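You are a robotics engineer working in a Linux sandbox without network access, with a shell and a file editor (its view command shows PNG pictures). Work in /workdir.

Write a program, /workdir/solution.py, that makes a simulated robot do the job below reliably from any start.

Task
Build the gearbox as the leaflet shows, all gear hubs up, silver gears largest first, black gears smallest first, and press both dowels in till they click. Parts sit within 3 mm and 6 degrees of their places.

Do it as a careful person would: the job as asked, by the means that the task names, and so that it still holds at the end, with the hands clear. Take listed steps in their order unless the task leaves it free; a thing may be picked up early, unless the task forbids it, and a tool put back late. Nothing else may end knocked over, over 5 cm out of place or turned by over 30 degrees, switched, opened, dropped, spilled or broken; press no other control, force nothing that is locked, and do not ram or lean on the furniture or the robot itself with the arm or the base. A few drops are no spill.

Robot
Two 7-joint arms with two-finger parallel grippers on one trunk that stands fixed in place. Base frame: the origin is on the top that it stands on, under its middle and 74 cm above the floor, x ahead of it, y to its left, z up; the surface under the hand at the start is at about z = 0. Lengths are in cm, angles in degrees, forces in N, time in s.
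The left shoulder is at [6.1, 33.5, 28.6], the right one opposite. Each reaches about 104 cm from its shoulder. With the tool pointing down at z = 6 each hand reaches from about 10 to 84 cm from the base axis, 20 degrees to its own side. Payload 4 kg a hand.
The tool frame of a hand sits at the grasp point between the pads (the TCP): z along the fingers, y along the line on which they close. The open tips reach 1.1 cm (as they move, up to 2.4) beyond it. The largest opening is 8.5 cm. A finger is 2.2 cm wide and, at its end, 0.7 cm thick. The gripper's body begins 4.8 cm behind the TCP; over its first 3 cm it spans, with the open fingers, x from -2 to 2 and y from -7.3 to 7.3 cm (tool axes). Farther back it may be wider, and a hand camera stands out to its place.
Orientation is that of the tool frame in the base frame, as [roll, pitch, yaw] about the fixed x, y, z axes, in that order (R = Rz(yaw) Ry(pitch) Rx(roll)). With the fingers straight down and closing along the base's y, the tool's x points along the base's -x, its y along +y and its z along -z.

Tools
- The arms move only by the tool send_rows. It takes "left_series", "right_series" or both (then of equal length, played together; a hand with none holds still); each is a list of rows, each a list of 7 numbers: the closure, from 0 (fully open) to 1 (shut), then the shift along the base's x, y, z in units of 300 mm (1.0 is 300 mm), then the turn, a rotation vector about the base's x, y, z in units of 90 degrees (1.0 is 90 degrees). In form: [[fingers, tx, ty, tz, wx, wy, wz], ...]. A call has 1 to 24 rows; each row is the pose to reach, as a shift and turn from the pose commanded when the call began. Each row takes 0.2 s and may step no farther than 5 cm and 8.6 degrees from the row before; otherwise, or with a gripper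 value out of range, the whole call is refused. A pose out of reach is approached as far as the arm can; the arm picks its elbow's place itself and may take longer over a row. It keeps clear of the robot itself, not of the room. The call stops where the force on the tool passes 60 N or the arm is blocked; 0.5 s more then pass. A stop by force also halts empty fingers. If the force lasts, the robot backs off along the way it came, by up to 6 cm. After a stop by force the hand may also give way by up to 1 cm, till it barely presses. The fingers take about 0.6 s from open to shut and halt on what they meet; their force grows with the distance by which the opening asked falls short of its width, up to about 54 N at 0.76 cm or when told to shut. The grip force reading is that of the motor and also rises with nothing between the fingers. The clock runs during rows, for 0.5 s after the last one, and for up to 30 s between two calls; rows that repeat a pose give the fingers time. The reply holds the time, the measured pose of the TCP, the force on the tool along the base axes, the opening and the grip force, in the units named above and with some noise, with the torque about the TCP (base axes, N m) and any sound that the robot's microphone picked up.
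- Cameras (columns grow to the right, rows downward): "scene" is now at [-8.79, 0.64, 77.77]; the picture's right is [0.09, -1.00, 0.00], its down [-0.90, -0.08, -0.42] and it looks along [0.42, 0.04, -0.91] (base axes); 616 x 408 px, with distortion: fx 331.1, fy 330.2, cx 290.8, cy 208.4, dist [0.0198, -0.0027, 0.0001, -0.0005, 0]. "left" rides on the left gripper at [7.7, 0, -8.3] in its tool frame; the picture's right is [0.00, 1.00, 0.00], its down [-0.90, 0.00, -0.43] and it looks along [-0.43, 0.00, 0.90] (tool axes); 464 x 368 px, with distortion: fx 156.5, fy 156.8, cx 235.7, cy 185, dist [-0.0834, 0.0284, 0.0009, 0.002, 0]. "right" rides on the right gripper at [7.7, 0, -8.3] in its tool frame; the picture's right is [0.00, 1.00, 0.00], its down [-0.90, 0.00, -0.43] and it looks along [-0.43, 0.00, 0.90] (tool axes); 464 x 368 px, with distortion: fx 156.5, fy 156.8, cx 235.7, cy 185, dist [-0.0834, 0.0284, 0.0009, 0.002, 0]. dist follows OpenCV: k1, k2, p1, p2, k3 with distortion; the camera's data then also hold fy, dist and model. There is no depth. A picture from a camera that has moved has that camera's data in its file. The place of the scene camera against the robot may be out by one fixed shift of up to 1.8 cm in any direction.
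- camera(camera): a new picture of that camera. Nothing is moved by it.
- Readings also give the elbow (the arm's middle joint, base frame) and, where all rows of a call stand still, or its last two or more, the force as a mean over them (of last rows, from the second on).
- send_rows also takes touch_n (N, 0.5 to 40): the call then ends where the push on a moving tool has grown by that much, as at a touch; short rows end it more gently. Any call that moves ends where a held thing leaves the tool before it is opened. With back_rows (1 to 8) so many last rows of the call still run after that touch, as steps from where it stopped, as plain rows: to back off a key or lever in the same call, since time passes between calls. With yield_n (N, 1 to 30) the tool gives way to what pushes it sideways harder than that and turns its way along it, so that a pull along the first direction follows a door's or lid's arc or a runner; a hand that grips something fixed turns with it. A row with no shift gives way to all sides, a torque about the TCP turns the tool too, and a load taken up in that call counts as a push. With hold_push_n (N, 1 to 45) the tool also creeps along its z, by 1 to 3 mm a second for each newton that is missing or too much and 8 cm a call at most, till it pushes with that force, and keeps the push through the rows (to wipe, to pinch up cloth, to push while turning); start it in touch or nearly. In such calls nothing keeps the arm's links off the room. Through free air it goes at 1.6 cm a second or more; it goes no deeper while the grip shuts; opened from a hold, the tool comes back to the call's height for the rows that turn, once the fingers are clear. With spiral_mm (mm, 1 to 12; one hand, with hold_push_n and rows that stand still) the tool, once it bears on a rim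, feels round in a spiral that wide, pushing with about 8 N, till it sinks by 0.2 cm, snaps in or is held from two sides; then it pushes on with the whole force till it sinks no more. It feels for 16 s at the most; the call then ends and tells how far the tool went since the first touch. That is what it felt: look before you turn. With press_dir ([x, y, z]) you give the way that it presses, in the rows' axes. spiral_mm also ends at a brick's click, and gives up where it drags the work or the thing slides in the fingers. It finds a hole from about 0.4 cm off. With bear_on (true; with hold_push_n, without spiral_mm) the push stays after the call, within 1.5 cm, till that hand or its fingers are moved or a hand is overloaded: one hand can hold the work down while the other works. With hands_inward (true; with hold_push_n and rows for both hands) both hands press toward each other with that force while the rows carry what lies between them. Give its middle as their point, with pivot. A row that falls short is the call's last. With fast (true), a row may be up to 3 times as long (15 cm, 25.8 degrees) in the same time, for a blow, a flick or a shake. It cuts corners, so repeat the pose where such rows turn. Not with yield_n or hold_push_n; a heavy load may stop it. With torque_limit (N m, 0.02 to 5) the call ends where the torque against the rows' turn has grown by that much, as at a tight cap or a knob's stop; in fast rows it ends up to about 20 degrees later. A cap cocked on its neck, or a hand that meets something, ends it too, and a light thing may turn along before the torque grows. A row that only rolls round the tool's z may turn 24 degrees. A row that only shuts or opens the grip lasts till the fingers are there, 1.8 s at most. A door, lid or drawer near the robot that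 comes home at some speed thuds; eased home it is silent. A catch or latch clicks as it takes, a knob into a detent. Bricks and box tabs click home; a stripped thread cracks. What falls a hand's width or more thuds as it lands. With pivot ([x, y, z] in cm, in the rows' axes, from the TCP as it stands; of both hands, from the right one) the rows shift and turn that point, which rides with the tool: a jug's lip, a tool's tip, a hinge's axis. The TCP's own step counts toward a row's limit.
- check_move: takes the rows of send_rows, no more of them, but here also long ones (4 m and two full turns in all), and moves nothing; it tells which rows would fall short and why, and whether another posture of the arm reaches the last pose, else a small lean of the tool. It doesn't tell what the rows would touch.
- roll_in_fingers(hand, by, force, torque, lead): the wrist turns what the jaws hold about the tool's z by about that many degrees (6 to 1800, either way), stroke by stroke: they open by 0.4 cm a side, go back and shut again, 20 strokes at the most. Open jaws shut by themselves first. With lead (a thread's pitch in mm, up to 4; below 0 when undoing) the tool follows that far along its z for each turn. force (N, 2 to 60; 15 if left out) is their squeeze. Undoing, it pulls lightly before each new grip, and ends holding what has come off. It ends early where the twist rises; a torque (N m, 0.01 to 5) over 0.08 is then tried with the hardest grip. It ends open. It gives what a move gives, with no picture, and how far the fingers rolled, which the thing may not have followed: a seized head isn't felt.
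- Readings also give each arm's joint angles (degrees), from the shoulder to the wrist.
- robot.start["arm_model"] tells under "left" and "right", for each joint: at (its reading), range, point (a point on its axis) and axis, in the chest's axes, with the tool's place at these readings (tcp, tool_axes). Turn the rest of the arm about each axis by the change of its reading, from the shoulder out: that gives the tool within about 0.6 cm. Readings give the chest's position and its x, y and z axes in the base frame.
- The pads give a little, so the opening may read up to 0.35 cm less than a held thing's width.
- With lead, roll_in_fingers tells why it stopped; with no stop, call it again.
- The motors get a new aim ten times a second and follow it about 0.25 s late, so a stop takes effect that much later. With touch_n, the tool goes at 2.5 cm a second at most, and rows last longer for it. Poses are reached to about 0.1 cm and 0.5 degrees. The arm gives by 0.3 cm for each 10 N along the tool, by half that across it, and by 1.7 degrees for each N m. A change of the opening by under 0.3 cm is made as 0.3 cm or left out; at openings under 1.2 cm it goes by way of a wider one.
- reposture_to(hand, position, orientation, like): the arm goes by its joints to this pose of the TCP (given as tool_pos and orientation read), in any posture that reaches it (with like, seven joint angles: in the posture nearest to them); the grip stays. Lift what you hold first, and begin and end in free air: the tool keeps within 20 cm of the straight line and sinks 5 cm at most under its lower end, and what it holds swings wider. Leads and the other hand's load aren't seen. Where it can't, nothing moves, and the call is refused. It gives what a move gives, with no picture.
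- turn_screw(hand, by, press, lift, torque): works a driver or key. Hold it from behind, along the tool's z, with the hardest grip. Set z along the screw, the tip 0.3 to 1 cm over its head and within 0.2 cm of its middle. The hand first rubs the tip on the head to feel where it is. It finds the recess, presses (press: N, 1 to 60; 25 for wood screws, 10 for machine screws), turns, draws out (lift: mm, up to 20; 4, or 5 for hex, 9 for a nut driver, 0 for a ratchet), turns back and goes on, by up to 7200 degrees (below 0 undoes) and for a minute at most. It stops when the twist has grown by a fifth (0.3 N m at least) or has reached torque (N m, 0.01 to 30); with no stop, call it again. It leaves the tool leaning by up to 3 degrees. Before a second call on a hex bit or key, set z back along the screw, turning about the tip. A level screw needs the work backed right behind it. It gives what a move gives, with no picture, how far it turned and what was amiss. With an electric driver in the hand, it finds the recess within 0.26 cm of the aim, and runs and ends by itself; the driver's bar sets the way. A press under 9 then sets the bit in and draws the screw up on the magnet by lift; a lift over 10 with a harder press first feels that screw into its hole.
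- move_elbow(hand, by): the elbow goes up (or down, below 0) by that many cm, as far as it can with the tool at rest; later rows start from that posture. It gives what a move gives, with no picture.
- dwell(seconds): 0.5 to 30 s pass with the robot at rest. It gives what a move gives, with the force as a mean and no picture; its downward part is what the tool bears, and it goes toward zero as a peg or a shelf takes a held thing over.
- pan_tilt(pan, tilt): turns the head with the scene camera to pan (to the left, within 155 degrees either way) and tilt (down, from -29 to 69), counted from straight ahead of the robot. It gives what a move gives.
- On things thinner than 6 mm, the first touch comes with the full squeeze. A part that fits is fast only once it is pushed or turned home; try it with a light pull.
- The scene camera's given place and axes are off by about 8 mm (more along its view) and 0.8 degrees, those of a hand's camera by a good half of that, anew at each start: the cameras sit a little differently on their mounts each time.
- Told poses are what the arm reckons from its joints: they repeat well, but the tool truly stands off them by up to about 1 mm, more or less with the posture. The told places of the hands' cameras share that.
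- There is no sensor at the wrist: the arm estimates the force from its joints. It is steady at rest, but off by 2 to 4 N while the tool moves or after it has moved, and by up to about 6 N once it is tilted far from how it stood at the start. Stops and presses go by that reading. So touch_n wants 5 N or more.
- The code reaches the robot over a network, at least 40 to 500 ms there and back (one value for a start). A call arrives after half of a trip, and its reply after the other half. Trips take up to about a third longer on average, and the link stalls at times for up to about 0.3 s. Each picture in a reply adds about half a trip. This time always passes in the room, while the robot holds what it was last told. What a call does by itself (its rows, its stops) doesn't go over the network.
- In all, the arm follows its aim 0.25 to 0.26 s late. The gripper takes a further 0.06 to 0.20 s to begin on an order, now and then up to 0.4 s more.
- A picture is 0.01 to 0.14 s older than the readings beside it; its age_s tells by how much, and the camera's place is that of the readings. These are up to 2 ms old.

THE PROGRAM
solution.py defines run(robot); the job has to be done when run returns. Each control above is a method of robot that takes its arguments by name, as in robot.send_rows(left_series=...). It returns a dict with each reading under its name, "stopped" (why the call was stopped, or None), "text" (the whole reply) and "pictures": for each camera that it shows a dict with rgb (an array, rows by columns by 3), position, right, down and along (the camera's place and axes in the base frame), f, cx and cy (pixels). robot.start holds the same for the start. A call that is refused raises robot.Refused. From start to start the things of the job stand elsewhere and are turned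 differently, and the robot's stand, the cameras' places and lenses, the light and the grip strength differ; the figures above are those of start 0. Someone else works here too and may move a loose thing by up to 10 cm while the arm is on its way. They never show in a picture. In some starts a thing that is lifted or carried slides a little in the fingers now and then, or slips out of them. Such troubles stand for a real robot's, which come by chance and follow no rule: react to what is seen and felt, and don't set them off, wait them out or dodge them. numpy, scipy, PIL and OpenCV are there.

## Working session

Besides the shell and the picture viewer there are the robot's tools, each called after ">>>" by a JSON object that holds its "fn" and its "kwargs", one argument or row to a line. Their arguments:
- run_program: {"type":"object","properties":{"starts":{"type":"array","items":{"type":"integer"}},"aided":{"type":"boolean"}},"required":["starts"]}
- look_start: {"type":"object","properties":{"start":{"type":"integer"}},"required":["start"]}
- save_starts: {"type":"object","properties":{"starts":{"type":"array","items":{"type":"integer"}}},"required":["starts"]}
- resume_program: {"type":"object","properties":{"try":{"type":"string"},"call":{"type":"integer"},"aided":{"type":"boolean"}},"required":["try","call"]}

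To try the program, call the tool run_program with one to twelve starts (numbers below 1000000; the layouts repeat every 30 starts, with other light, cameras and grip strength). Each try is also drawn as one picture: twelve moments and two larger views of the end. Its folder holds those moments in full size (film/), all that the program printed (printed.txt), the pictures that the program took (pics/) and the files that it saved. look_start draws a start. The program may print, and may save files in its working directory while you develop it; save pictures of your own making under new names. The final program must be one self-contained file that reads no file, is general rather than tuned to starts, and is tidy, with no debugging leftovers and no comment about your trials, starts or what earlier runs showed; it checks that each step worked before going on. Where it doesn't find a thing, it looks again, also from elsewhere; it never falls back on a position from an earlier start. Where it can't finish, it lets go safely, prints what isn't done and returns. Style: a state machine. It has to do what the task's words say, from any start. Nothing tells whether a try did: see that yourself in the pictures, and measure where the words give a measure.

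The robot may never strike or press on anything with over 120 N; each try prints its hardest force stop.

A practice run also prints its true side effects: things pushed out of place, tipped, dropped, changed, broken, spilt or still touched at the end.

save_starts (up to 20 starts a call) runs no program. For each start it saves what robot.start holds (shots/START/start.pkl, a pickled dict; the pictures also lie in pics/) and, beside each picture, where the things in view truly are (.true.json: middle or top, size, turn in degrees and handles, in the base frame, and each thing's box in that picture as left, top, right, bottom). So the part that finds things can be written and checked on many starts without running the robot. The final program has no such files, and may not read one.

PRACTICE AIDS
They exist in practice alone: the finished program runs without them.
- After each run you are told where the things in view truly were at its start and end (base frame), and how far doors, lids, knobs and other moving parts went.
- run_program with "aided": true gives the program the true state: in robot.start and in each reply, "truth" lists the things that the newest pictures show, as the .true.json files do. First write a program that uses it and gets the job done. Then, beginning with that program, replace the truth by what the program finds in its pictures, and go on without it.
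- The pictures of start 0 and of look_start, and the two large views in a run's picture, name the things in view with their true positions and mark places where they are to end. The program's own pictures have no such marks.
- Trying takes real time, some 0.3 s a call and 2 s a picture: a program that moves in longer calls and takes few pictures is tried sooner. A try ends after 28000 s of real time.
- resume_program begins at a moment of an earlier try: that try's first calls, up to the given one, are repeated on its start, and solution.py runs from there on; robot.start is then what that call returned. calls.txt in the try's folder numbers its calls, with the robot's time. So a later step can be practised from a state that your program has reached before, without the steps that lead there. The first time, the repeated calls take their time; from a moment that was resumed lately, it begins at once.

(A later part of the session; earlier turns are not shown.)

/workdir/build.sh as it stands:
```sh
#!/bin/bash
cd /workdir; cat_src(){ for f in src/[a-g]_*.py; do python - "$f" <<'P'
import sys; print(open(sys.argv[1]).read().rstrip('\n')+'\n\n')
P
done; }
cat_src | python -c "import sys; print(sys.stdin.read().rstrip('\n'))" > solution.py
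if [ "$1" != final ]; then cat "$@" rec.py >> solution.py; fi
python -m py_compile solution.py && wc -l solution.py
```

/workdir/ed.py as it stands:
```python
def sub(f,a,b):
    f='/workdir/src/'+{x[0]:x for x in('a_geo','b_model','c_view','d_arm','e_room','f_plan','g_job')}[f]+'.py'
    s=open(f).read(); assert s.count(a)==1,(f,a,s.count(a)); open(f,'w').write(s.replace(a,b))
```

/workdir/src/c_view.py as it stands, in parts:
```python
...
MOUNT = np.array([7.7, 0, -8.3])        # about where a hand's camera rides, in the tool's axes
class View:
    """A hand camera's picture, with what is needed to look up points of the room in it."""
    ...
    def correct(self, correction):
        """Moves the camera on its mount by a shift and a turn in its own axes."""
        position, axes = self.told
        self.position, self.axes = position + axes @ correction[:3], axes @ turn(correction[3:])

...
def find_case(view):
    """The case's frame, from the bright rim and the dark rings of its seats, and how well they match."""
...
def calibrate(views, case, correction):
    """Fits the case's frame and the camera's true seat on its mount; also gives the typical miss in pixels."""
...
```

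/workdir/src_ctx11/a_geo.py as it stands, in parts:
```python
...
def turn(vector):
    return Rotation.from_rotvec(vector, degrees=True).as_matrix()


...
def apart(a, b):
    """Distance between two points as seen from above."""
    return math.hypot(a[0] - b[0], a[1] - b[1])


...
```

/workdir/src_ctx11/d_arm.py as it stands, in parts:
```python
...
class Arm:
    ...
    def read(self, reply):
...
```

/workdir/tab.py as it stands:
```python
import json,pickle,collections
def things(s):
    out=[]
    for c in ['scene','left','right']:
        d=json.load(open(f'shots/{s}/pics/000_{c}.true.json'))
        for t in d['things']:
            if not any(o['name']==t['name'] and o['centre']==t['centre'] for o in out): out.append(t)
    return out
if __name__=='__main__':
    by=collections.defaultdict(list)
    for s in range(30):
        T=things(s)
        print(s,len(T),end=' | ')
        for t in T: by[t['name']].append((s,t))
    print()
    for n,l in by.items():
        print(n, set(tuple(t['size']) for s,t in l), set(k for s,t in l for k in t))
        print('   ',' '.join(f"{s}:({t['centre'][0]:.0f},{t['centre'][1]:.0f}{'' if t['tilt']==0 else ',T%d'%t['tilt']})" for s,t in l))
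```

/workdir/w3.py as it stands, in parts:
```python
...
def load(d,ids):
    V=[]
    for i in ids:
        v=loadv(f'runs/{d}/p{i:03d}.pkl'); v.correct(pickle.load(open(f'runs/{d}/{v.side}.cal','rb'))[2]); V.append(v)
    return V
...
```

View /workdir/runs/057_start240/film.png

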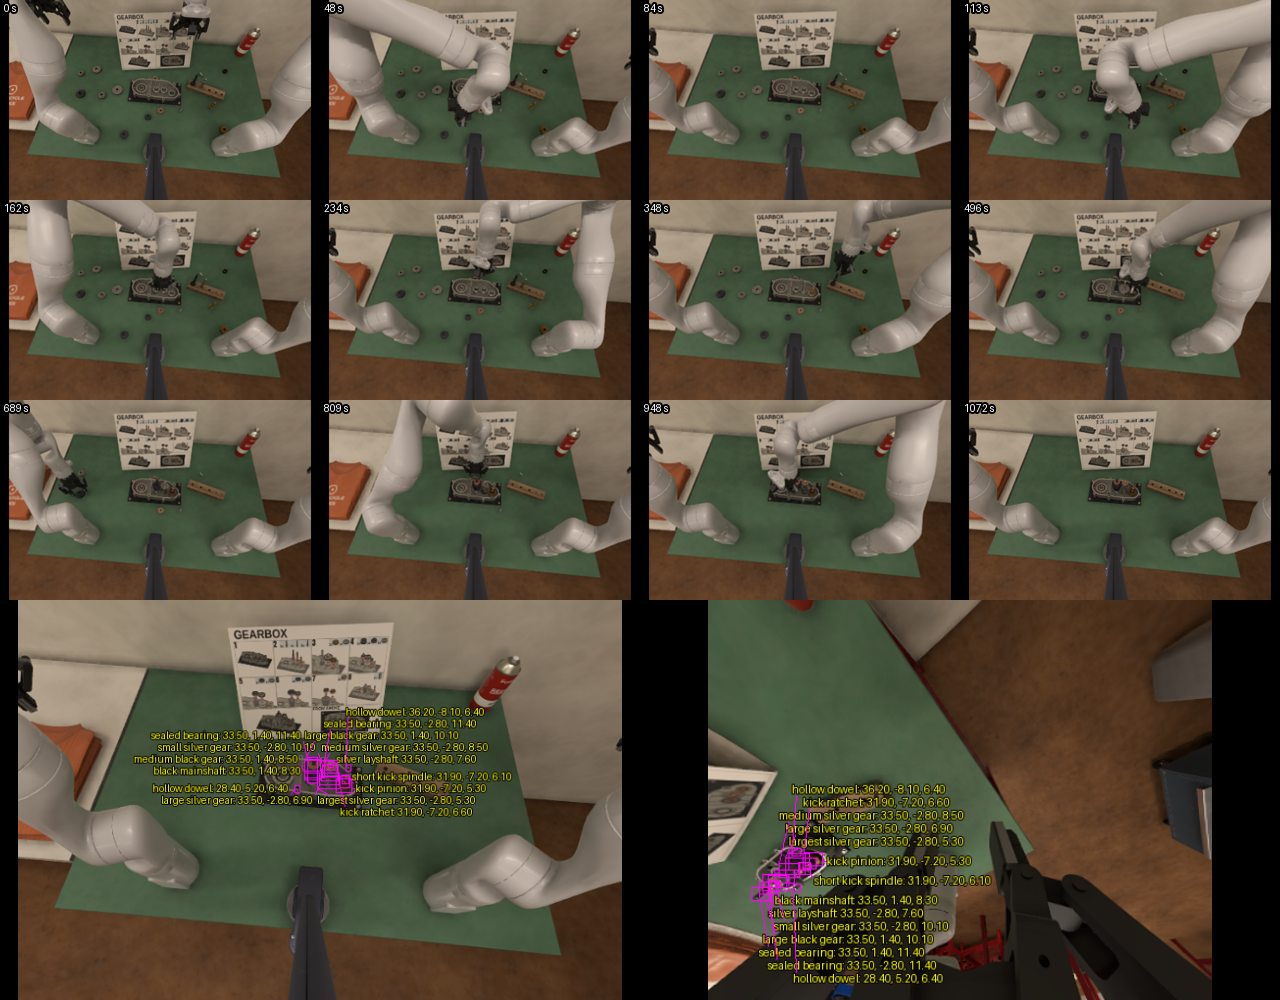

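```bash
cd /workdir && cat dev.py | head -60; ls runs/057_start240/pics | head -20; ls runs/057_start240/pics | wc -l; cat runs/057_start240/pics/$(ls runs/057_start240/pics | grep json | sed -n 5p); head -30 runs/057_start240/calls.txt | cut -c1-200
```

```text
import glob,pickle,time,sys,os
exec(''.join(open(f).read() for f in sorted(glob.glob('/workdir/src/[a-g]_*.py'))))
np.set_printoptions(precision=2,suppress=True,linewidth=200)
from tab import things
def loadv(f):
    r=pickle.load(open(f,'rb')); h=list(r['pictures'])[0]; S=r['state']
    pose=np.array(S[h+'_tool_pos']),Rotation.from_euler('xyz',S[h+'_orientation'],degrees=True).as_matrix(); v=View(r['pictures'][h],pose,S[h+'_finger_gap'],np.zeros(6)); v.side=h; v.tag=r.get('tag'); v.truth=r.get('truth'); v.file=f; v.state=S
    v.pose=np.array(S[h+'_tool_pos']),Rotation.from_euler('xyz',S[h+'_orientation'],degrees=True).as_matrix()
    return v
def gam(im,g=.7): return np.ascontiguousarray((255*np.clip(im,0,1)**g).astype(np.uint8)[...,::-1])
def loadrun(d):
    V=[loadv(f) for f in sorted(glob.glob(d+'/p*.pkl'))]
    for v in V:
        o,y,c=pickle.load(open(f'{d}/{v.side}.cal','rb')); v.correct(c)
    return V,Frame(o,y)
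def alltruth(V):
    T=[]
    for v in V:
        for t in v.truth or []:
            if not any(o['name']==t['name'] and apart(o['centre'],t['centre'])<.3 for o in T) and any(k.name==t['name'] for k in KINDS): T.append(t)
    return T
def crop(v,parts,c=None,size=56,z=3,draw=True):
    u=v.project(parts[0].middle if c is None else c); im=cv2.resize(cv2.getRectSubPix(gam(v.colour),(size,size),tuple(map(float,u))),None,fx=z,fy=z,interpolation=cv2.INTER_CUBIC)
    for p,col in zip(parts,((0,0,255),(255,255,0),(0,255,255))):
        if not draw: break
        e,ie=p.pattern(v.position); e=e[ie]; e=e[~v.behind_hand(e).any(1)]
        for q in ((v.project(e[:,::2])-u+(size-1)/2+.5)*z-.5).reshape(-1,2): cv2.circle(im,tuple(np.round(q).astype(int).tolist()),1,col,-1)
    return im
def sheet(ims,n,f='v/a.png'):
    ims=list(ims)+[ims[0]*0]*(-len(ims)%n); cv2.imwrite(f,np.vstack([np.hstack(ims[i:i+n]) for i in range(0,len(ims),n)]))
def recal(d):
    V,case=loadrun(d)
    for side in('left','right'):
        W=[v for v in V if v.side==side and 'set_up' in v.tag]; o,y,c=pickle.load(open(f'{d}/{side}.cal','rb')); fr=Frame(o,y)
        for v in W: v.correct(c)
        for _ in range(2): fr,c,miss=calibrate(W,fr,c)
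        pickle.dump((fr.origin,fr.yaw,c),open(f'{d}/{side}.cal','wb')); print(d[-7:],side,fr.origin[:2],'%.2f'%fr.yaw,c,'miss %.2f'%miss)
000_left.json
000_left.png
000_right.json
000_right.png
000_scene.json
000_scene.png
010_left.json
010_left.png
012_left.json
012_left.png
014_left.json
014_left.png
017_left.json
017_left.png
019_left.json
019_left.png
022_left.json
022_left.png
028_left.json
028_left.png
216
{"position": [36.9, 0.64, 30.3], "right": [-0.0008, -1.0, -0.0055], "down": [-0.9052, -0.0015, 0.4249], "along": [-0.4249, 0.0053, -0.9052], "f": 156.5, "cx": 235.7, "cy": 185.0, "fy": 156.8, "dist": [-0.0834, 0.0284, 0.0009, 0.002, 0], "model": "radial", "age_s": 0.047}1 1.2 s send_rows
2 9.4 s reposture_to
3 10.6 s send_rows
4 18.0 s reposture_to
5 19.7 s send_rows
6 25.1 s send_rows
7 25.2 s camera
8 27.4 s send_rows
9 27.5 s camera
10 29.5 s send_rows
11 29.6 s camera
12 34.0 s send_rows
13 34.1 s camera
14 37.6 s send_rows
15 37.6 s camera
16 41.1 s send_rows
17 41.2 s camera
18 42.2 s send_rows
19 43.4 s send_rows
20 45.4 s move_elbow
21 48.4 s send_rows
22 48.5 s camera
23 52.1 s send_rows
24 52.2 s camera
25 54.2 s send_rows
26 54.4 s camera
27 56.2 s send_rows
28 56.3 s camera
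29 59.1 s send_rows
30 59.3 s camera
```

```bash
cd /workdir && cat > cal1.py <<'P'
from dev import *
import json
from PIL import Image
MA=np.array([[0,1,0],[-0.903,0,-0.43],[-0.43,0,0.903]]).T
def loadpic(f,gap=0.0):
    j=json.load(open(f[:-4]+'.json')); j['rgb']=np.array(Image.open(f).convert('RGB'))
    A=np.array([j['right'],j['down'],j['along']]).T
    u,_,vt=np.linalg.svd(A@MA.T); ax=u@vt
    v=View(j,(np.array(j['position'])-ax@MOUNT,ax),gap,np.zeros(6)); v.file=f; return v
def setups(d):
    fs=[f for f in sorted(glob.glob(d+'/pics/*.png')) if not os.path.basename(f).startswith('000')]
    groups=[]
    for f in fs:
        s=f.split('_')[-1][:-4]
        if groups and groups[-1][0]==s: groups[-1][1].append(f)
        else: groups.append((s,[f]))
    return groups
if __name__=='__main__':
  for d in sys.argv[1:]:
    for s,fs in setups(d)[:4]:
        if len(fs)<17: break
        V=[loadpic(f) for f in fs[:17]]
        score,case=find_case(V[0]); high=[V[0],V[1],V[5]]
        case1,c,m0=calibrate(high,case,np.zeros(6)); out=[]
        for _ in range(3):
            case1,c,m=calibrate(V,case1,c); out.append(m)
        print(d[5:],s,len(fs),'score %.3f'%score,case.origin[:2],case.yaw,'m0 %.2f'%m0,np.array(out),case1.origin[:2],'%.2f'%case1.yaw,c,flush=True)
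P
python cal1.py runs/057_start240 runs/057_start239 runs/057_start238 runs/057_start237
```

```text
057_start240 left 17 score 0.292 [33.25 -2.25] 0.0 m0 0.09 [0.11 0.11 0.11] [33.51 -2.68] 0.00 [ 0.11 -0.14 -0.19 -0.07  0.33  0.17]
057_start240 right 17 score 0.180 [34.75 -2.75] 0.0 m0 1.11 [1.51 0.66 0.13] [33.53 -2.69] -0.10 [ 0.05  0.23  1.67 -0.46  0.03  0.15]
057_start240 left 17 score 0.289 [33.25 -2.25] 0.0 m0 0.10 [0.1  0.11 0.11] [33.53 -2.68] 0.01 [ 0.09 -0.11 -0.21  0.01  0.36  0.18]
057_start240 right 25 score 0.181 [34.75 -2.75] 0.0 m0 1.09 [0.49 0.11 0.11] [33.53 -2.68] -0.04 [ 0.03  0.24  1.67 -0.43  0.11  0.11]
057_start239 left 17 score 0.262 [34.   -2.75] 0.0 m0 0.11 [0.13 0.12 0.13] [33.51 -2.75] -0.12 [-0.01  0.68 -0.15 -0.15 -0.36  0.35]
057_start239 right 32 score 0.265 [33.75 -2.75] 0.0 m0 0.08 [0.11 0.1  0.1 ] [33.53 -2.7 ] -0.07 [-0.24  0.13  0.22  0.11  0.56 -0.05]
057_start238 left 17 score 0.251 [ 32.75 -12.75] 0.0 m0 0.11 [0.12 0.11 0.11] [ 33.35 -12.86] -0.13 [-0.31 -0.04 -0.5   0.53  0.18 -0.12]
057_start238 right 26 score 0.261 [ 33.5  -12.25] 0.0 m0 0.12 [0.15 0.16 0.15] [ 33.47 -12.84] -0.06 [ 0.21  0.1  -0.03 -0.16  0.26  0.09]
057_start237 left 17 score 0.241 [33.25 -2.75] 0.0 m0 0.09 [0.12 0.11 0.11] [33.54 -2.91] -0.02 [ 0.17 -0.1  -0.79 -0.17  0.32 -0.46]
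057_start237 right 25 score 0.265 [33.75 -2.75] 0.0 m0 0.12 [0.12 0.12 0.12] [33.56 -2.8 ] 0.02 [ 0.17  0.11  0.38 -0.12 -0.15 -0.2 ]
```

```bash
cd /workdir && cat > cal2.py <<'P'
from cal1 import *
def old(V,high,case):
    case,c,_=calibrate(high,case,np.zeros(6))
    for _ in range(2): case,c,m=calibrate(V,case,c)
    return case,c,m
def cal(views,case,c):
    for v in views: v.correct(c)
    return calibrate(views,case,c)
def new(V,high,case):
    case,c,m=min((cal(high,case,np.array([0,0,d,0,0,0.])) for d in (0,-1.5,1.5)),key=lambda f:f[2])
    for _ in range(3): case,c,m=cal(V,case,c)
    return case,c,m
rng=np.random.default_rng(int(sys.argv[1]))
for d in sys.argv[2:]:
    for s,fs in setups(d)[:2]:
        V=[loadpic(f) for f in fs[:17]]; high=[V[0],V[1],V[5]]
        case0,c0,m=new(V,high,find_case(V[0])[1]); true=[(v.position.copy(),v.axes.copy()) for v in V]
        for dz in (-2.5,-1.7,1.7,2.5):
            e=np.r_[rng.normal(0,.5,2),dz,rng.normal(0,.5,3)]
            for v,(p,a) in zip(V,true):
                a0=a@turn(e[3:]).T; v.told=p-a0@e[:3],a0
            row=[]
            for f in (old,new):
                for v in V: v.correct(np.zeros(6))
                t=time.process_time(); sc,case=find_case(V[0]); cs,c,m=f(V,high,case)
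                row.append('%s miss %.2f off %.2f dz %.2f %.0fs'%(f.__name__,m,apart(cs.origin,case0.origin),c[2]-dz,time.process_time()-t))
            print(d[5:],s,dz,'score %.2f'%sc,' | '.join(row),flush=True)
P
(python cal2.py 1 runs/057_start240 runs/057_start238 > a.out 2>&1 &) ; python cal2.py 2 runs/057_start239 runs/057_start237 > b.out 2>&1; sleep 20; cat a.out b.out
```

```text
057_start240 left -2.5 score 0.09 old miss 0.18 off 0.00 dz 0.03 2s | new miss 0.66 off 0.18 dz 0.10 3s
057_start240 left -1.7 score 0.13 old miss 0.11 off 0.00 dz -0.00 2s | new miss 0.11 off 0.00 dz 0.00 3s
057_start240 left 1.7 score 0.18 old miss 0.14 off 0.01 dz -0.02 2s | new miss 0.11 off 0.00 dz 0.00 3s
057_start240 left 2.5 score 0.10 old miss 0.26 off 0.03 dz -0.13 2s | new miss 0.11 off 0.00 dz 0.00 3s
057_start240 right -2.5 score 0.09 old miss 1.58 off 0.82 dz 1.14 2s | new miss 0.11 off 0.00 dz -0.01 3s
057_start240 right -1.7 score 0.13 old miss 0.12 off 0.01 dz -0.02 2s | new miss 0.11 off 0.00 dz 0.00 3s
057_start240 right 1.7 score 0.13 old miss 0.60 off 0.09 dz -0.13 2s | new miss 0.10 off 0.00 dz -0.00 3s
057_start240 right 2.5 score 0.10 old miss 1.31 off 5.48 dz -3.66 2s | new miss 0.11 off 0.00 dz -0.00 3s
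057_start238 left -2.5 score 0.10 old miss 0.19 off 0.03 dz 0.08 2s | new miss 2.32 off 2.44 dz 3.47 3s
057_start238 left -1.7 score 0.11 old miss 0.16 off 0.01 dz 0.01 2s | new miss 0.11 off 0.00 dz 0.00 3s
057_start238 left 1.7 score 0.17 old miss 0.11 off 0.00 dz 0.00 2s | new miss 0.11 off 0.00 dz -0.00 3s
057_start238 left 2.5 score 0.11 old miss 2.09 off 0.36 dz -1.19 2s | new miss 0.11 off 0.00 dz -0.00 3s
057_start238 right -2.5 score 0.10 old miss 1.63 off 0.37 dz 0.75 2s | new miss 1.28 off 0.57 dz 0.57 3s
057_start238 right -1.7 score 0.13 old miss 0.38 off 0.03 dz -0.01 2s | new miss 0.15 off 0.00 dz -0.00 3s
057_start238 right 1.7 score 0.17 old miss 0.14 off 0.00 dz 0.01 2s | new miss 0.15 off 0.00 dz -0.00 3s
057_start238 right 2.5 score 0.10 old miss 0.23 off 0.66 dz 0.03 2s | new miss 0.14 off 0.00 dz 0.00 3s
057_start239 left -2.5 score 0.10 old miss 1.62 off 0.63 dz 2.79 2s | new miss 0.99 off 0.67 dz -0.16 3s
057_start239 left -1.7 score 0.14 old miss 0.12 off 0.00 dz -0.00 2s | new miss 0.12 off 0.00 dz -0.00 3s
057_start239 left 1.7 score 0.15 old miss 0.15 off 0.02 dz -0.04 2s | new miss 0.12 off 0.00 dz -0.00 3s
057_start239 left 2.5 score 0.09 old miss 0.12 off 0.01 dz -0.02 2s | new miss 0.58 off 2.88 dz -1.51 3s
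057_start239 right -2.5 score 0.10 old miss 1.49 off 0.58 dz 0.54 2s | new miss 0.37 off 0.10 dz 0.05 3s
057_start239 right -1.7 score 0.10 old miss 1.88 off 0.88 dz 0.96 2s | new miss 1.55 off 1.71 dz -0.14 3s
057_start239 right 1.7 score 0.18 old miss 0.17 off 0.01 dz -0.05 2s | new miss 0.10 off 0.00 dz -0.00 3s
057_start239 right 2.5 score 0.12 old miss 0.30 off 0.06 dz -0.08 2s | new miss 0.10 off 0.00 dz -0.00 3s
057_start237 left -2.5 score 0.08 old miss 2.21 off 0.65 dz 1.45 2s | new miss 0.11 off 0.00 dz -0.00 3s
057_start237 left -1.7 score 0.13 old miss 0.11 off 0.00 dz -0.01 2s | new miss 0.10 off 0.00 dz 0.00 3s
057_start237 left 1.7 score 0.13 old miss 1.55 off 0.11 dz -0.48 2s | new miss 0.10 off 0.00 dz 0.00 3s
057_start237 left 2.5 score 0.14 old miss 1.68 off 1.23 dz -1.76 2s | new miss 0.26 off 2.66 dz -0.96 3s
057_start237 right -2.5 score 0.10 old miss 1.38 off 0.68 dz 0.84 2s | new miss 0.12 off 0.00 dz 0.00 3s
057_start237 right -1.7 score 0.20 old miss 0.12 off 0.00 dz -0.00 2s | new miss 0.12 off 0.00 dz 0.00 3s
057_start237 right 1.7 score 0.17 old miss 0.12 off 0.00 dz -0.00 2s | new miss 0.12 off 0.00 dz -0.00 3s
057_start237 right 2.5 score 0.10 old miss 2.27 off 0.25 dz -1.54 2s | new miss 0.20 off 0.01 dz -0.04 3s
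```

```bash
cd /workdir && python - <<'P'
s=open('cal2.py').read()
a=s.index('def new'); b=s.index('rng=')
s=s[:a]+'''def new(V,high,case):
    opts=[]
    for d in (0,-1,1,-2,2):
        c=np.array([0,0,d,0,0,0.]); V[0].correct(c); opts.append((*find_case(V[0]),c))
    sc,case,c=max(opts,key=cost_of); global info; info=(round(sc,2),c[2])
    for views in (high,V,V,V): case,c,m=cal(views,case,c)
    return case,c,m
'''+s[b:].replace("for f in (old,new)","for f in (new,)").replace("flush=True","info,flush=True")
open('cal3.py','w').write(s)
P
(python cal3.py 1 runs/057_start240 runs/057_start238 > a.out 2>&1 &) ; python cal3.py 2 runs/057_start239 runs/057_start237 > b.out 2>&1; sleep 15; cat a.out b.out
```

```text
057_start240 left -2.5 score 0.09 new miss 0.11 off 0.00 dz -0.00 3s (0.24, np.float64(-2.0))
057_start240 left -1.7 score 0.13 new miss 0.10 off 0.00 dz 0.00 3s (0.28, np.float64(-2.0))
057_start240 left 1.7 score 0.18 new miss 0.11 off 0.00 dz 0.00 3s (0.28, np.float64(2.0))
057_start240 left 2.5 score 0.10 new miss 0.11 off 0.00 dz -0.00 3s (0.28, np.float64(2.0))
057_start240 right -2.5 score 0.09 new miss 0.10 off 0.00 dz 0.00 3s (0.26, np.float64(-2.0))
057_start240 right -1.7 score 0.13 new miss 0.11 off 0.00 dz 0.00 3s (0.26, np.float64(-2.0))
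057_start240 right 1.7 score 0.13 new miss 0.11 off 0.00 dz 0.00 3s (0.28, np.float64(2.0))
057_start240 right 2.5 score 0.10 new miss 0.11 off 0.00 dz 0.00 3s (0.25, np.float64(2.0))
057_start238 left -2.5 score 0.10 new miss 0.11 off 0.00 dz -0.00 3s (0.25, np.float64(-2.0))
057_start238 left -1.7 score 0.11 new miss 0.10 off 0.00 dz -0.00 3s (0.26, np.float64(-2.0))
057_start238 left 1.7 score 0.17 new miss 0.11 off 0.00 dz 0.00 3s (0.26, np.float64(2.0))
057_start238 left 2.5 score 0.11 new miss 0.11 off 0.00 dz -0.00 3s (0.26, np.float64(2.0))
057_start238 right -2.5 score 0.10 new miss 0.15 off 0.00 dz -0.00 3s (0.25, np.float64(-2.0))
057_start238 right -1.7 score 0.13 new miss 0.16 off 0.00 dz -0.00 3s (0.26, np.float64(-2.0))
057_start238 right 1.7 score 0.17 new miss 0.15 off 0.00 dz 0.00 3s (0.26, np.float64(2.0))
057_start238 right 2.5 score 0.10 new miss 0.15 off 0.00 dz 0.00 3s (0.25, np.float64(2.0))
057_start239 left -2.5 score 0.10 new miss 0.12 off 0.00 dz -0.00 3s (0.29, np.float64(-2.0))
057_start239 left -1.7 score 0.14 new miss 0.12 off 0.00 dz -0.00 3s (0.28, np.float64(-2.0))
057_start239 left 1.7 score 0.15 new miss 0.12 off 0.00 dz -0.00 3s (0.28, np.float64(2.0))
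057_start239 left 2.5 score 0.10 new miss 0.11 off 0.00 dz -0.00 3s (0.26, np.float64(2.0))
057_start239 right -2.5 score 0.10 new miss 0.11 off 0.00 dz -0.00 3s (0.25, np.float64(-2.0))
057_start239 right -1.7 score 0.10 new miss 0.10 off 0.00 dz 0.00 3s (0.28, np.float64(-2.0))
057_start239 right 1.7 score 0.18 new miss 0.11 off 0.00 dz -0.00 3s (0.26, np.float64(2.0))
057_start239 right 2.5 score 0.12 new miss 0.10 off 0.00 dz -0.00 3s (0.26, np.float64(2.0))
057_start237 left -2.5 score 0.08 new miss 0.09 off 0.00 dz 0.00 3s (0.23, np.float64(-2.0))
057_start237 left -1.7 score 0.13 new miss 0.10 off 0.00 dz -0.00 3s (0.29, np.float64(-2.0))
057_start237 left 1.7 score 0.13 new miss 0.10 off 0.00 dz 0.00 3s (0.29, np.float64(2.0))
057_start237 left 2.5 score 0.14 new miss 0.10 off 0.00 dz -0.00 3s (0.3, np.float64(2.0))
057_start237 right -2.5 score 0.10 new miss 0.12 off 0.00 dz 0.00 3s (0.27, np.float64(-2.0))
057_start237 right -1.7 score 0.20 new miss 0.12 off 0.00 dz 0.00 3s (0.28, np.float64(-1.0))
057_start237 right 1.7 score 0.17 new miss 0.12 off 0.00 dz -0.00 3s (0.27, np.float64(2.0))
057_start237 right 2.5 score 0.10 new miss 0.12 off 0.00 dz -0.00 3s (0.25, np.float64(2.0))
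```

```bash
cd /workdir && python - <<'P'
from ed import sub
sub('c', '''def find_case(view):
    """The case's frame, from the bright rim and the dark rings of its seats, and how well they match."""
''', '''def match_case(view):
    """How well the bright rim and the dark rings of the case match the picture at best, and the case's frame then."""
''')
sub('c', '''def mark_contrast(view, mark, middles):''', '''def find_case(view):
    """The same with the camera set off along its view by as much as suits the case's size; also that correction."""
    matches = []
    for correction in np.outer((0, -1, 1, -2, 2), (0, 0, 1.0, 0, 0, 0)):
        view.correct(correction)
        matches.append((*match_case(view), correction))
    return max(matches, key=lambda match: match[0])


def mark_contrast(view, mark, middles):''')
sub('c', '''    sights = [(view, *map(np.array, zip(*found)))''', '''    for view in views:
        view.correct(correction)
    sights = [(view, *map(np.array, zip(*found)))''')
sub('g', '''                score, case = find_case(high[0])
                if score > 0.08:''', '''                score, case, correction = find_case(high[0])
                if score > 0.1:''')
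sub('g', '''            case, correction, _ = calibrate(high, case, np.zeros(6))
            for _ in range(2):
''', '''            case, correction, _ = calibrate(high, case, correction)
            for _ in range(3):
''')
P
awk 'length>120' src/*.py
cat > cal4.py <<'P'
from cal1 import *
for d in sys.argv[1:]:
    for s,fs in setups(d)[:2]:
        if len(fs)<17: continue
        V=[loadpic(f) for f in fs[:17]]; high=[V[0],V[1],V[5]]
        sc,case,c=find_case(V[0]); c0=c[2]
        case,c,m0=calibrate(high,case,c); ms=[]
        for _ in range(3): case,c,m=calibrate(V,case,c); ms.append(m)
        print(d[5:],s,'score %.2f depth %d'%(sc,c0),np.array(ms),case.origin[:2],'%.2f'%case.yaw,c,flush=True)
P
(python cal4.py runs/050_* runs/051_* runs/044_* > a.out 2>&1 &) ; python cal4.py runs/056_* runs/055_* runs/049_* runs/057_* > b.out 2>&1; sleep 10; cat a.out b.out
```

```text
050_start230 left score 0.29 depth 0 [0.15 0.16 0.15] [33.46 -2.92] -0.05 [ 0.19 -0.11 -0.2  -0.05  0.37 -0.14]
050_start230 right score 0.27 depth 0 [0.11 0.11 0.11] [33.51 -2.79] 0.06 [-0.35  0.35  0.49 -0.11  0.04  0.07]
050_start231 left score 0.26 depth 0 [0.11 0.1  0.11] [ 33.45 -12.8 ] -0.01 [-0.32  0.51  0.07 -0.05  0.19  0.07]
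050_start231 right score 0.28 depth 0 [0.1  0.09 0.1 ] [ 33.46 -12.83] -0.03 [-0.26  0.05 -0.15 -0.18 -0.06  0.15]
050_start232 left score 0.28 depth -1 [0.12 0.11 0.11] [33.47 -2.69] -0.02 [-0.46  0.3  -0.33 -0.09 -0.02 -0.17]
050_start232 right score 0.28 depth 0 [0.13 0.13 0.12] [33.56 -2.73] -0.10 [ 0.27 -0.18 -0.38 -0.47 -0.1   0.24]
050_start233 left score 0.26 depth 0 [0.14 0.15 0.14] [28.56  2.22] -0.02 [ 0.19 -0.14 -0.52  0.05 -0.22  0.03]
050_start233 right score 0.25 depth 0 [0.16 0.14 0.15] [28.53  2.17] -0.01 [ 0.06 -0.15 -0.23  0.32  0.22 -0.26]
051_start231 left score 0.26 depth 0 [0.11 0.11 0.1 ] [ 33.44 -12.8 ] -0.02 [-0.31  0.5   0.08 -0.06  0.17  0.05]
051_start231 right score 0.28 depth 0 [0.12 0.12 0.12] [ 33.47 -12.83] -0.04 [-0.26  0.05 -0.15 -0.13 -0.09  0.15]
051_start234 left score 0.28 depth 0 [0.12 0.12 0.12] [33.5  -2.76] -0.06 [ 0.05 -0.15 -0.32 -0.3   0.17 -0.08]
051_start234 right score 0.26 depth 0 [0.12 0.13 0.13] [33.5  -2.66] -0.02 [-0.07 -0.43 -0.18  0.66  0.34 -0.46]
051_start235 left score 0.29 depth -1 [0.1 0.1 0.1] [33.41 -2.84] 0.04 [ 0.1   0.24 -0.65  0.03 -0.17  0.19]
051_start235 right score 0.28 depth -1 [0.14 0.14 0.14] [33.36 -2.86] -0.00 [ 0.04  0.05 -0.9   0.42 -0.17 -0.36]
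051_start236 left score 0.28 depth -1 [0.11 0.11 0.1 ] [33.43 -2.7 ] -0.03 [ 0.46  0.67 -0.3   0.26  0.3   0.02]
051_start236 right score 0.25 depth 0 [0.14 0.14 0.14] [33.41 -2.77] -0.00 [-0.32 -0.02 -0.52  0.16 -0.26  0.2 ]
044_start217 right score 0.28 depth 0 [0.15 0.15 0.14] [ 33.41 -12.88] -0.03 [-0.06 -0.31 -0.33 -0.61 -0.3  -0.18]
056_start100 left score 0.27 depth 1 [0.14 0.14 0.14] [28.37 -2.77] -0.07 [ 0.09  0.48  0.74 -0.32  0.39 -0.09]
056_start100 right score 0.26 depth -1 [0.12 0.13 0.12] [28.37 -2.79] -0.04 [ 0.28 -0.14 -0.73 -0.1  -0.17 -0.14]
056_start193 left score 0.26 depth 0 [0.16 0.17 0.16] [28.6  -7.81] 0.07 [-0.36  0.29  0.44 -0.2  -0.24  0.22]
056_start193 right score 0.28 depth 0 [0.13 0.13 0.13] [28.67 -7.75] -0.05 [ 0.51  0.26 -0.27 -0.35 -0.49  0.21]
056_start222 left score 0.26 depth 1 [0.14 0.13 0.14] [28.39  2.23] -0.02 [-0.49 -0.58  0.27 -0.26  0.16 -0.44]
056_start222 right score 0.26 depth 0 [0.13 0.13 0.14] [28.43  2.21] 0.02 [-0.08  0.03 -0.05  0.48  0.38  0.13]
056_start236 left score 0.28 depth -1 [0.11 0.11 0.1 ] [33.43 -2.7 ] -0.05 [ 0.46  0.65 -0.31  0.19  0.29  0.02]
056_start236 right score 0.25 depth 0 [0.16 0.17 0.16] [33.41 -2.76] 0.02 [-0.32 -0.01 -0.51  0.16 -0.25  0.2 ]
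055_start222 left score 0.26 depth 1 [0.12 0.13 0.12] [28.4   2.23] 0.04 [-0.5  -0.56  0.27 -0.19  0.17 -0.48]
055_start222 right score 0.25 depth 0 [0.13 0.13 0.15] [28.44  2.22] 0.07 [-0.08  0.05 -0.05  0.57  0.38  0.06]
055_start223 left score 0.26 depth 0 [0.09 0.09 0.09] [28.55 -7.85] -0.00 [ 0.11  0.07  0.35 -0.24  0.07 -0.32]
055_start223 right score 0.27 depth 0 [0.12 0.12 0.12] [28.54 -7.83] 0.00 [ 0.07  0.01  0.45 -0.08  0.06  0.1 ]
055_start231 left score 0.26 depth 0 [0.11 0.11 0.1 ] [ 33.45 -12.8 ] -0.01 [-0.32  0.52  0.08 -0.03  0.18  0.07]
055_start231 right score 0.28 depth 0 [0.1  0.11 0.1 ] [ 33.46 -12.83] -0.05 [-0.27  0.05 -0.14 -0.16 -0.06  0.17]
055_start236 left score 0.28 depth -1 [0.11 0.12 0.11] [33.43 -2.7 ] -0.01 [ 0.46  0.66 -0.3   0.21  0.32  0.01]
055_start236 right score 0.25 depth 0 [0.12 0.14 0.13] [33.41 -2.75] -0.00 [-0.34 -0.03 -0.53  0.14 -0.23  0.24]
049_start226 left score 0.28 depth -1 [0.11 0.11 0.11] [33.6  -2.74] 0.01 [-0.38 -0.03 -0.81 -0.05 -0.03 -0.13]
049_start227 left score 0.29 depth 0 [0.1  0.09 0.09] [33.45 -2.89] 0.03 [-0.49 -0.19 -0.55 -0.37  0.2  -0.21]
049_start227 right score 0.27 depth 0 [0.12 0.12 0.13] [33.5 -2.9] -0.03 [ 0.3   0.43  0.44 -0.23 -0.43 -0.13]
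049_start228 left score 0.27 depth 0 [0.11 0.11 0.1 ] [28.39 -2.76] -0.07 [-0.24  0.21  0.54 -0.28 -0.3   0.22]
049_start228 right score 0.27 depth 0 [0.14 0.14 0.14] [28.47 -2.75] -0.00 [ 0.33  0.01 -0.32 -0.19  0.2  -0.3 ]
049_start229 left score 0.30 depth -1 [0.13 0.13 0.13] [33.58 -2.88] -0.10 [ 0.42  0.56 -0.73 -0.14  0.02 -0.22]
049_start229 right score 0.26 depth -1 [0.13 0.14 0.14] [33.74 -2.79] -0.17 [ 0.07  0.29 -0.31 -0.15 -0.69  0.59]
057_start237 left score 0.27 depth -1 [0.1 0.1 0.1] [33.54 -2.91] 0.00 [ 0.17 -0.1  -0.79 -0.17  0.32 -0.48]
057_start237 right score 0.27 depth 0 [0.11 0.13 0.13] [33.56 -2.8 ] 0.03 [ 0.17  0.11  0.38 -0.11 -0.16 -0.2 ]
057_start238 left score 0.26 depth -1 [0.1  0.11 0.1 ] [ 33.35 -12.86] -0.12 [-0.31 -0.04 -0.49  0.54  0.19 -0.12]
057_start238 right score 0.26 depth 0 [0.15 0.15 0.15] [ 33.47 -12.84] -0.05 [ 0.2   0.1  -0.03 -0.16  0.27  0.08]
057_start239 left score 0.26 depth -1 [0.13 0.12 0.11] [33.52 -2.75] -0.12 [-0.01  0.69 -0.15 -0.14 -0.36  0.35]
057_start239 right score 0.26 depth 0 [0.1 0.1 0.1] [33.53 -2.7 ] -0.05 [-0.24  0.13  0.22  0.1   0.57 -0.06]
057_start240 left score 0.29 depth 0 [0.11 0.12 0.11] [33.51 -2.68] 0.00 [ 0.11 -0.14 -0.19 -0.07  0.33  0.17]
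057_start240 right score 0.26 depth 2 [0.1  0.1  0.11] [33.53 -2.69] -0.07 [ 0.    0.23  1.66 -0.48  0.15  0.15]
```

```bash
cd /workdir && grep -n "match_case\|find_case" src/*.py && ./build.sh final && python -c "import solution" && cp solution.py final_v2.py
```

```text
src/c_view.py:83:def match_case(view):
src/c_view.py:110:def find_case(view):
src/c_view.py:115:        matches.append((*match_case(view), correction))
src/g_job.py:109:                score, case, correction = find_case(high[0])
2141 solution.py
```

>>> {"fn": "run_program", "kwargs": {
  "starts": [241,242,243,244]
}}

```text
start 241: the program ran to its end; ended at 1486 s after 671 calls; force stops 0; side effects: none; picture: runs/058_start241/film.png
truly, at the start (base frame, cm): black mainshaft middle [47.5, -27.8, 6.7], turned -94.0 degrees; silver layshaft middle [47.1, -32.8, 6.0], turned -94.0 degrees; short kick spindle middle [40.4, -41.0, 3.8], turned 75.0 degrees; largest silver gear middle [56.5, 28.1, 0.8], turned 45.0 degrees; large silver gear middle [39.3, 20.8, 0.8], turned 45.0 degrees; medium silver gear middle [26.1, 30.7, 0.8], turned -176.0 degrees; small silver gear middle [28.3, 17.9, 0.8], turned -25.0 degrees; small black gear middle [48.2, 2.6, 0.8], turned 160.0 degrees; medium black gear middle [48.6, 34.2, 0.8], turned 86.0 degrees; large black gear middle [18.7, 18.7, 0.8], turned 154.0 degrees; kick pinion middle [15.9, -10.0, 0.8], turned 20.0 degrees; kick ratchet middle [16.4, -33.0, 0.5], turned 111.0 degrees; sealed bearing middle [20.4, -2.4, 0.5], turned 101.0 degrees; sealed bearing middle [33.0, -24.1, 0.5], turned -113.0 degrees; hollow dowel middle [18.1, -16.0, 0.6], turned -31.0 degrees; hollow dowel middle [38.4, -20.5, 0.6], turned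 148.0 degrees
truly, at the end (base frame, cm): black mainshaft middle [33.5, -3.6, 8.3], turned 10.0 degrees; silver layshaft middle [33.5, -7.8, 7.6], turned -48.0 degrees; short kick spindle middle [31.9, -12.3, 6.1], turned 121.0 degrees; largest silver gear middle [33.5, -7.8, 5.3], turned -134.0 degrees; large silver gear middle [33.5, -7.8, 6.9], turned 134.0 degrees; medium silver gear middle [33.5, -7.8, 8.5], turned -42.0 degrees; small silver gear middle [33.5, -7.8, 10.1], turned 79.0 degrees; medium black gear middle [33.5, -3.6, 8.5], turned 83.0 degrees; large black gear middle [33.5, -3.6, 10.1], turned -87.0 degrees; kick pinion middle [31.9, -12.3, 5.3], turned 49.0 degrees; kick ratchet middle [31.9, -12.3, 6.6], turned 51.0 degrees; sealed bearing middle [33.5, -3.6, 11.4], turned 175.0 degrees; sealed bearing middle [33.5, -7.8, 11.4], turned -82.0 degrees; hollow dowel middle [28.4, 0.2, 6.4], turned -169.0 degrees; hollow dowel middle [36.3, -13.1, 6.4], turned 162.0 degrees; folded orange t-shirt middle [30.0, 75.8, 2.9], turned -89.0 degrees
INSERT sealed bearing: it slipped out of the fingers
SET_ASIDE hollow dowel: it slipped out of the fingers
The gearbox is built.

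start 242: the program ran to its end; ended at 1066 s after 541 calls; force stops 0; side effects: none; picture: runs/058_start242/film.png
truly, at the start (base frame, cm): black mainshaft middle [33.4, -30.7, 6.7], turned -63.0 degrees; silver layshaft middle [35.7, -35.1, 6.0], turned -63.0 degrees; short kick spindle middle [16.7, -33.7, 3.8], turned 111.0 degrees; largest silver gear middle [41.0, 28.6, 0.8], turned 149.0 degrees; large silver gear middle [21.0, 8.4, 0.8], turned -153.0 degrees; medium silver gear middle [45.5, -6.8, 0.8], turned -163.0 degrees; small silver gear middle [8.4, 16.1, 0.8], turned -179.0 degrees; small black gear middle [12.7, -7.2, 0.8], turned -82.0 degrees; medium black gear middle [45.8, 20.3, 0.8], turned -52.0 degrees; large black gear middle [30.3, 37.7, 0.8], turned -76.0 degrees; kick pinion middle [45.6, -19.2, 0.8], turned 125.0 degrees; kick ratchet middle [20.8, -7.8, 0.5], turned -132.0 degrees; sealed bearing middle [21.7, -27.6, 0.5], turned 100.0 degrees; hollow dowel middle [22.6, -16.5, 0.6], turned -161.0 degrees; hollow dowel middle [42.2, -51.8, 0.6], turned 86.0 degrees; leaflet middle [62.2, -7.9, 13.3], turned -91.0 degrees
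truly, at the end (base frame, cm): black mainshaft middle [33.5, -8.6, 8.3], turned 12.0 degrees; silver layshaft middle [33.5, -12.8, 7.6], turned -78.0 degrees; short kick spindle middle [31.9, -17.2, 6.1], turned 93.0 degrees; largest silver gear middle [33.5, -12.8, 5.3], turned -165.0 degrees; large silver gear middle [33.5, -12.8, 6.9], turned -100.0 degrees; medium silver gear middle [33.5, -12.8, 8.5], turned -73.0 degrees; small silver gear middle [33.5, -12.8, 10.1], turned -44.0 degrees; small black gear middle [33.5, -8.6, 6.9], turned -38.0 degrees; medium black gear middle [33.5, -8.6, 8.5], turned -113.0 degrees; large black gear middle [33.5, -8.6, 10.1], turned 164.0 degrees; kick pinion middle [31.8, -17.2, 5.3], turned -140.0 degrees; kick ratchet middle [31.8, -17.2, 6.6], turned -117.0 degrees; sealed bearing middle [33.5, -12.8, 11.4], turned -5.0 degrees; sealed bearing middle [33.5, -8.6, 11.4], turned -93.0 degrees; hollow dowel middle [28.4, -4.9, 6.4], turned -15.0 degrees; hollow dowel middle [36.2, -18.1, 6.4], turned 170.0 degrees
INSERT large silver gear: it slipped out of the fingers
The gearbox is built.

start 243: the program ran to its end; ended at 1622 s after 786 calls; force stops 0; side effects: none; picture: runs/058_start243/film.png
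truly, at the start (base frame, cm): black mainshaft middle [37.0, -26.4, 6.7], turned -91.0 degrees; silver layshaft middle [36.9, -31.4, 6.0], turned -91.0 degrees; short kick spindle middle [20.4, -40.1, 3.8], turned -2.0 degrees; largest silver gear middle [33.5, 15.7, 0.8], turned -55.0 degrees; large silver gear middle [29.7, 38.0, 0.8], turned -94.0 degrees; medium silver gear middle [42.2, 31.5, 0.8], turned 36.0 degrees; small silver gear middle [42.0, 3.6, 0.8], turned 90.0 degrees; small black gear middle [42.6, -8.9, 0.8], turned -116.0 degrees; medium black gear middle [31.8, 31.0, 0.8], turned -100.0 degrees; large black gear middle [42.9, 10.2, 0.8], turned -47.0 degrees; kick pinion middle [10.1, -18.6, 0.8], turned 175.0 degrees; kick ratchet middle [17.8, -25.3, 0.5], turned -169.0 degrees; sealed bearing middle [39.9, -54.4, 0.5], turned -142.0 degrees; sealed bearing middle [44.2, -23.5, 0.5], turned 47.0 degrees; hollow dowel middle [45.9, -17.2, 0.6], turned 165.0 degrees; hollow dowel middle [21.9, -32.0, 0.6], turned 58.0 degrees
truly, at the end (base frame, cm): black mainshaft middle [28.5, -3.6, 8.3], turned 16.0 degrees; silver layshaft middle [28.5, -7.8, 7.6], turned -45.0 degrees; short kick spindle middle [26.9, -12.3, 6.1], turned 58.0 degrees; largest silver gear middle [28.5, -7.8, 5.3], turned -39.0 degrees; large silver gear middle [28.5, -7.8, 6.9], turned 176.0 degrees; medium silver gear middle [28.5, -7.8, 8.5], turned -39.0 degrees; small silver gear middle [28.5, -7.8, 10.1], turned 75.0 degrees; large black gear middle [28.5, -3.6, 10.1], turned -76.0 degrees; kick pinion middle [26.9, -12.3, 5.3], turned -19.0 degrees; kick ratchet middle [26.8, -12.2, 6.6], turned 74.0 degrees; sealed bearing middle [28.5, -7.8, 11.4], turned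 -67.0 degrees; sealed bearing middle [28.5, -3.6, 11.4], turned -161.0 degrees; hollow dowel middle [23.4, 0.2, 6.4], turned -169.0 degrees; hollow dowel middle [31.2, -13.1, 6.4], turned 129.0 degrees; folded orange t-shirt middle [25.0, 75.8, 2.9], turned -89.0 degrees; folded orange t-shirt middle [24.6, 74.8, 0.9], turned -91.0 degrees
INSERT largest silver gear: it slipped out of the fingers
INSERT kick ratchet: it slipped out of the fingers
INSERT large black gear: it slipped out of the fingers
PICK hollow dowel: the fingers closed to 0.00 cm, not to 1.20
The gearbox is built.

start 244: the program ran to its end; ended at 1079 s after 488 calls; force stops 0; side effects: none; picture: runs/058_start244/film.png
truly, at the start (base frame, cm): black mainshaft middle [41.2, -33.0, 6.7], turned -85.0 degrees; silver layshaft middle [41.7, -38.0, 6.0], turned -85.0 degrees; short kick spindle middle [52.0, -34.4, 3.8], turned 133.0 degrees; largest silver gear middle [17.7, 24.2, 0.8], turned -90.0 degrees; large silver gear middle [21.2, 16.0, 0.8], turned -30.0 degrees; medium silver gear middle [40.8, 19.4, 0.8], turned 88.0 degrees; small silver gear middle [47.0, 18.8, 0.8], turned 37.0 degrees; small black gear middle [16.7, 7.1, 0.8], turned 125.0 degrees; medium black gear middle [17.9, -3.5, 0.8], turned -42.0 degrees; large black gear middle [56.8, 33.5, 0.8], turned -155.0 degrees; kick pinion middle [28.8, -27.5, 0.8], turned -104.0 degrees; kick ratchet middle [45.3, -13.7, 0.5], turned 89.0 degrees; sealed bearing middle [46.6, -18.3, 0.5], turned -91.0 degrees; sealed bearing middle [16.3, -10.9, 0.5], turned -86.0 degrees; hollow dowel middle [44.9, -33.0, 0.6], turned -12.0 degrees; hollow dowel middle [21.2, -34.3, 0.6], turned 11.0 degrees
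truly, at the end (base frame, cm): black mainshaft middle [33.5, -8.6, 8.3], turned 49.0 degrees; silver layshaft middle [33.5, -12.8, 7.6], turned -10.0 degrees; short kick spindle middle [31.9, -17.3, 6.1], turned 117.0 degrees; largest silver gear middle [33.5, -12.8, 5.3], turned -166.0 degrees; large silver gear middle [33.5, -12.8, 6.9], turned -120.0 degrees; medium silver gear middle [33.5, -12.8, 8.5], turned 13.0 degrees; small silver gear middle [33.5, -12.8, 10.1], turned -7.0 degrees; small black gear middle [33.5, -8.6, 6.9], turned -146.0 degrees; medium black gear middle [33.5, -8.6, 8.5], turned -29.0 degrees; large black gear middle [33.5, -8.6, 10.1], turned 144.0 degrees; kick pinion middle [31.9, -17.3, 5.3], turned -134.0 degrees; kick ratchet middle [31.9, -17.3, 6.6], turned 179.0 degrees; sealed bearing middle [33.5, -12.8, 11.4], turned 89.0 degrees; sealed bearing middle [33.5, -8.6, 11.4], turned 167.0 degrees; hollow dowel middle [36.3, -18.1, 6.4], turned -146.0 degrees; hollow dowel middle [28.4, -4.9, 6.4], turned 155.0 degrees
The gearbox is built.
```

```bash
cd /workdir && cmp solution.py final_v2.py && echo same && cat fin.py pp.py && ls runs/058_start243/film && tail -5 runs/058_start243/calls.txt && ls runs/058_start243/pics | tail -40 | grep png | tr '\n' ' '
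```

```text
same
from tp import *
import json
from PIL import Image
_a=math.radians(25.55); M=np.array([[0,1,0],[-math.cos(_a),0,-math.sin(_a)],[-math.sin(_a),0,math.cos(_a)]]).T
def loadf(f,gap=0.):
    j=json.load(open(f[:-4]+'.json')); j['rgb']=np.array(Image.open(f).convert('RGB')); A=np.array([j['right'],j['down'],j['along']]).T@M.T
    u,_,w=np.linalg.svd(A); A=u@w; v=View(j,(np.array(j['position'])-A@MOUNT,A),gap,np.zeros(6)); v.side=f.split('_')[-1][:-4]; v.n=int(os.path.basename(f).split('_')[0]); v.tag=''
    v.state={h+'_'+k:x for h in('left','right') for k,x in dict(tool_pos=[30,0,30],orientation=[180,0,0],ft_force=[0,0,0],finger_gap=0,**{'joint angles':[0]*7}).items()}
    return v
def loadfinal(d):
    V=sorted([loadf(f) for f in glob.glob(f'runs/{d}/pics/*.png') if 'scene' not in f and '/000_' not in f],key=lambda v:v.n)
    for side in('left','right'):
        W=[v for v in V if v.side==side][:15]; fn=f'runs/{d}/{side}.cal'
        if not os.path.exists(fn):
            s,case=find_case(W[0]); case,c,_=calibrate([W[0],W[1],W[5]],case,np.zeros(6))
            for _ in range(2): case,c,miss=calibrate(W,case,c)
            pickle.dump((case.origin,case.yaw,c),open(fn,'wb')); print(side,case,miss)
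        o,y,c=pickle.load(open(fn,'rb'))
        for v in V:
            if v.side==side: v.correct(c)
    return V,Frame(o,y)
def rng(V,a,b): return [v for v in V if a<=v.n<=b]
def mapim(J):
    h=J.room.heights().bare; im=cv2.applyColorMap(np.clip(h*9,0,255).astype(np.uint8),cv2.COLORMAP_JET); im[(h==0)&(J.room.solid>0)]=(200,200,200)
    return im[::-1,::-1]
import sys,glob,cv2,numpy as np
d=sys.argv[1]; n=int(sys.argv[2]); z=float(sys.argv[3]); ims=[]
for i in sys.argv[4:]:
    f=glob.glob(f'runs/{d}/pics/{int(i):03d}_*.png')[0]; im=cv2.imread(f); im=(255*(im/255.)**.75).astype(np.uint8); im=cv2.resize(im,None,fx=z,fy=z,interpolation=cv2.INTER_CUBIC)
    cv2.putText(im,i,(5,20),0,.6,(0,255,255),2); ims.append(im)
ims+=[ims[0]*0]*(-len(ims)%n); cv2.imwrite('v/a.png',np.vstack([np.hstack(ims[i:i+n]) for i in range(0,len(ims),n)]))
00_0s.png
01_58s.png
02_96s.png
03_174s.png
04_269s.png
05_380s.png
06_589s.png
07_766s.png
08_946s.png
09_1171s.png
10_1374s.png
11_1622s.png
782 1612.4 s send_rows
783 1613.7 s send_rows
784 1614.8 s send_rows
785 1620.4 s send_rows
786 1621.4 s send_rows
707_left.png 709_left.png 711_left.png 713_left.png 715_left.png 717_left.png 719_left.png 721_left.png 726_right.png 728_right.png 730_right.png 738_left.png 745_left.png 763_right.png 769_right.png 793_left.png 804_left.png 810_left.png 828_right.png 833_right.png 
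```

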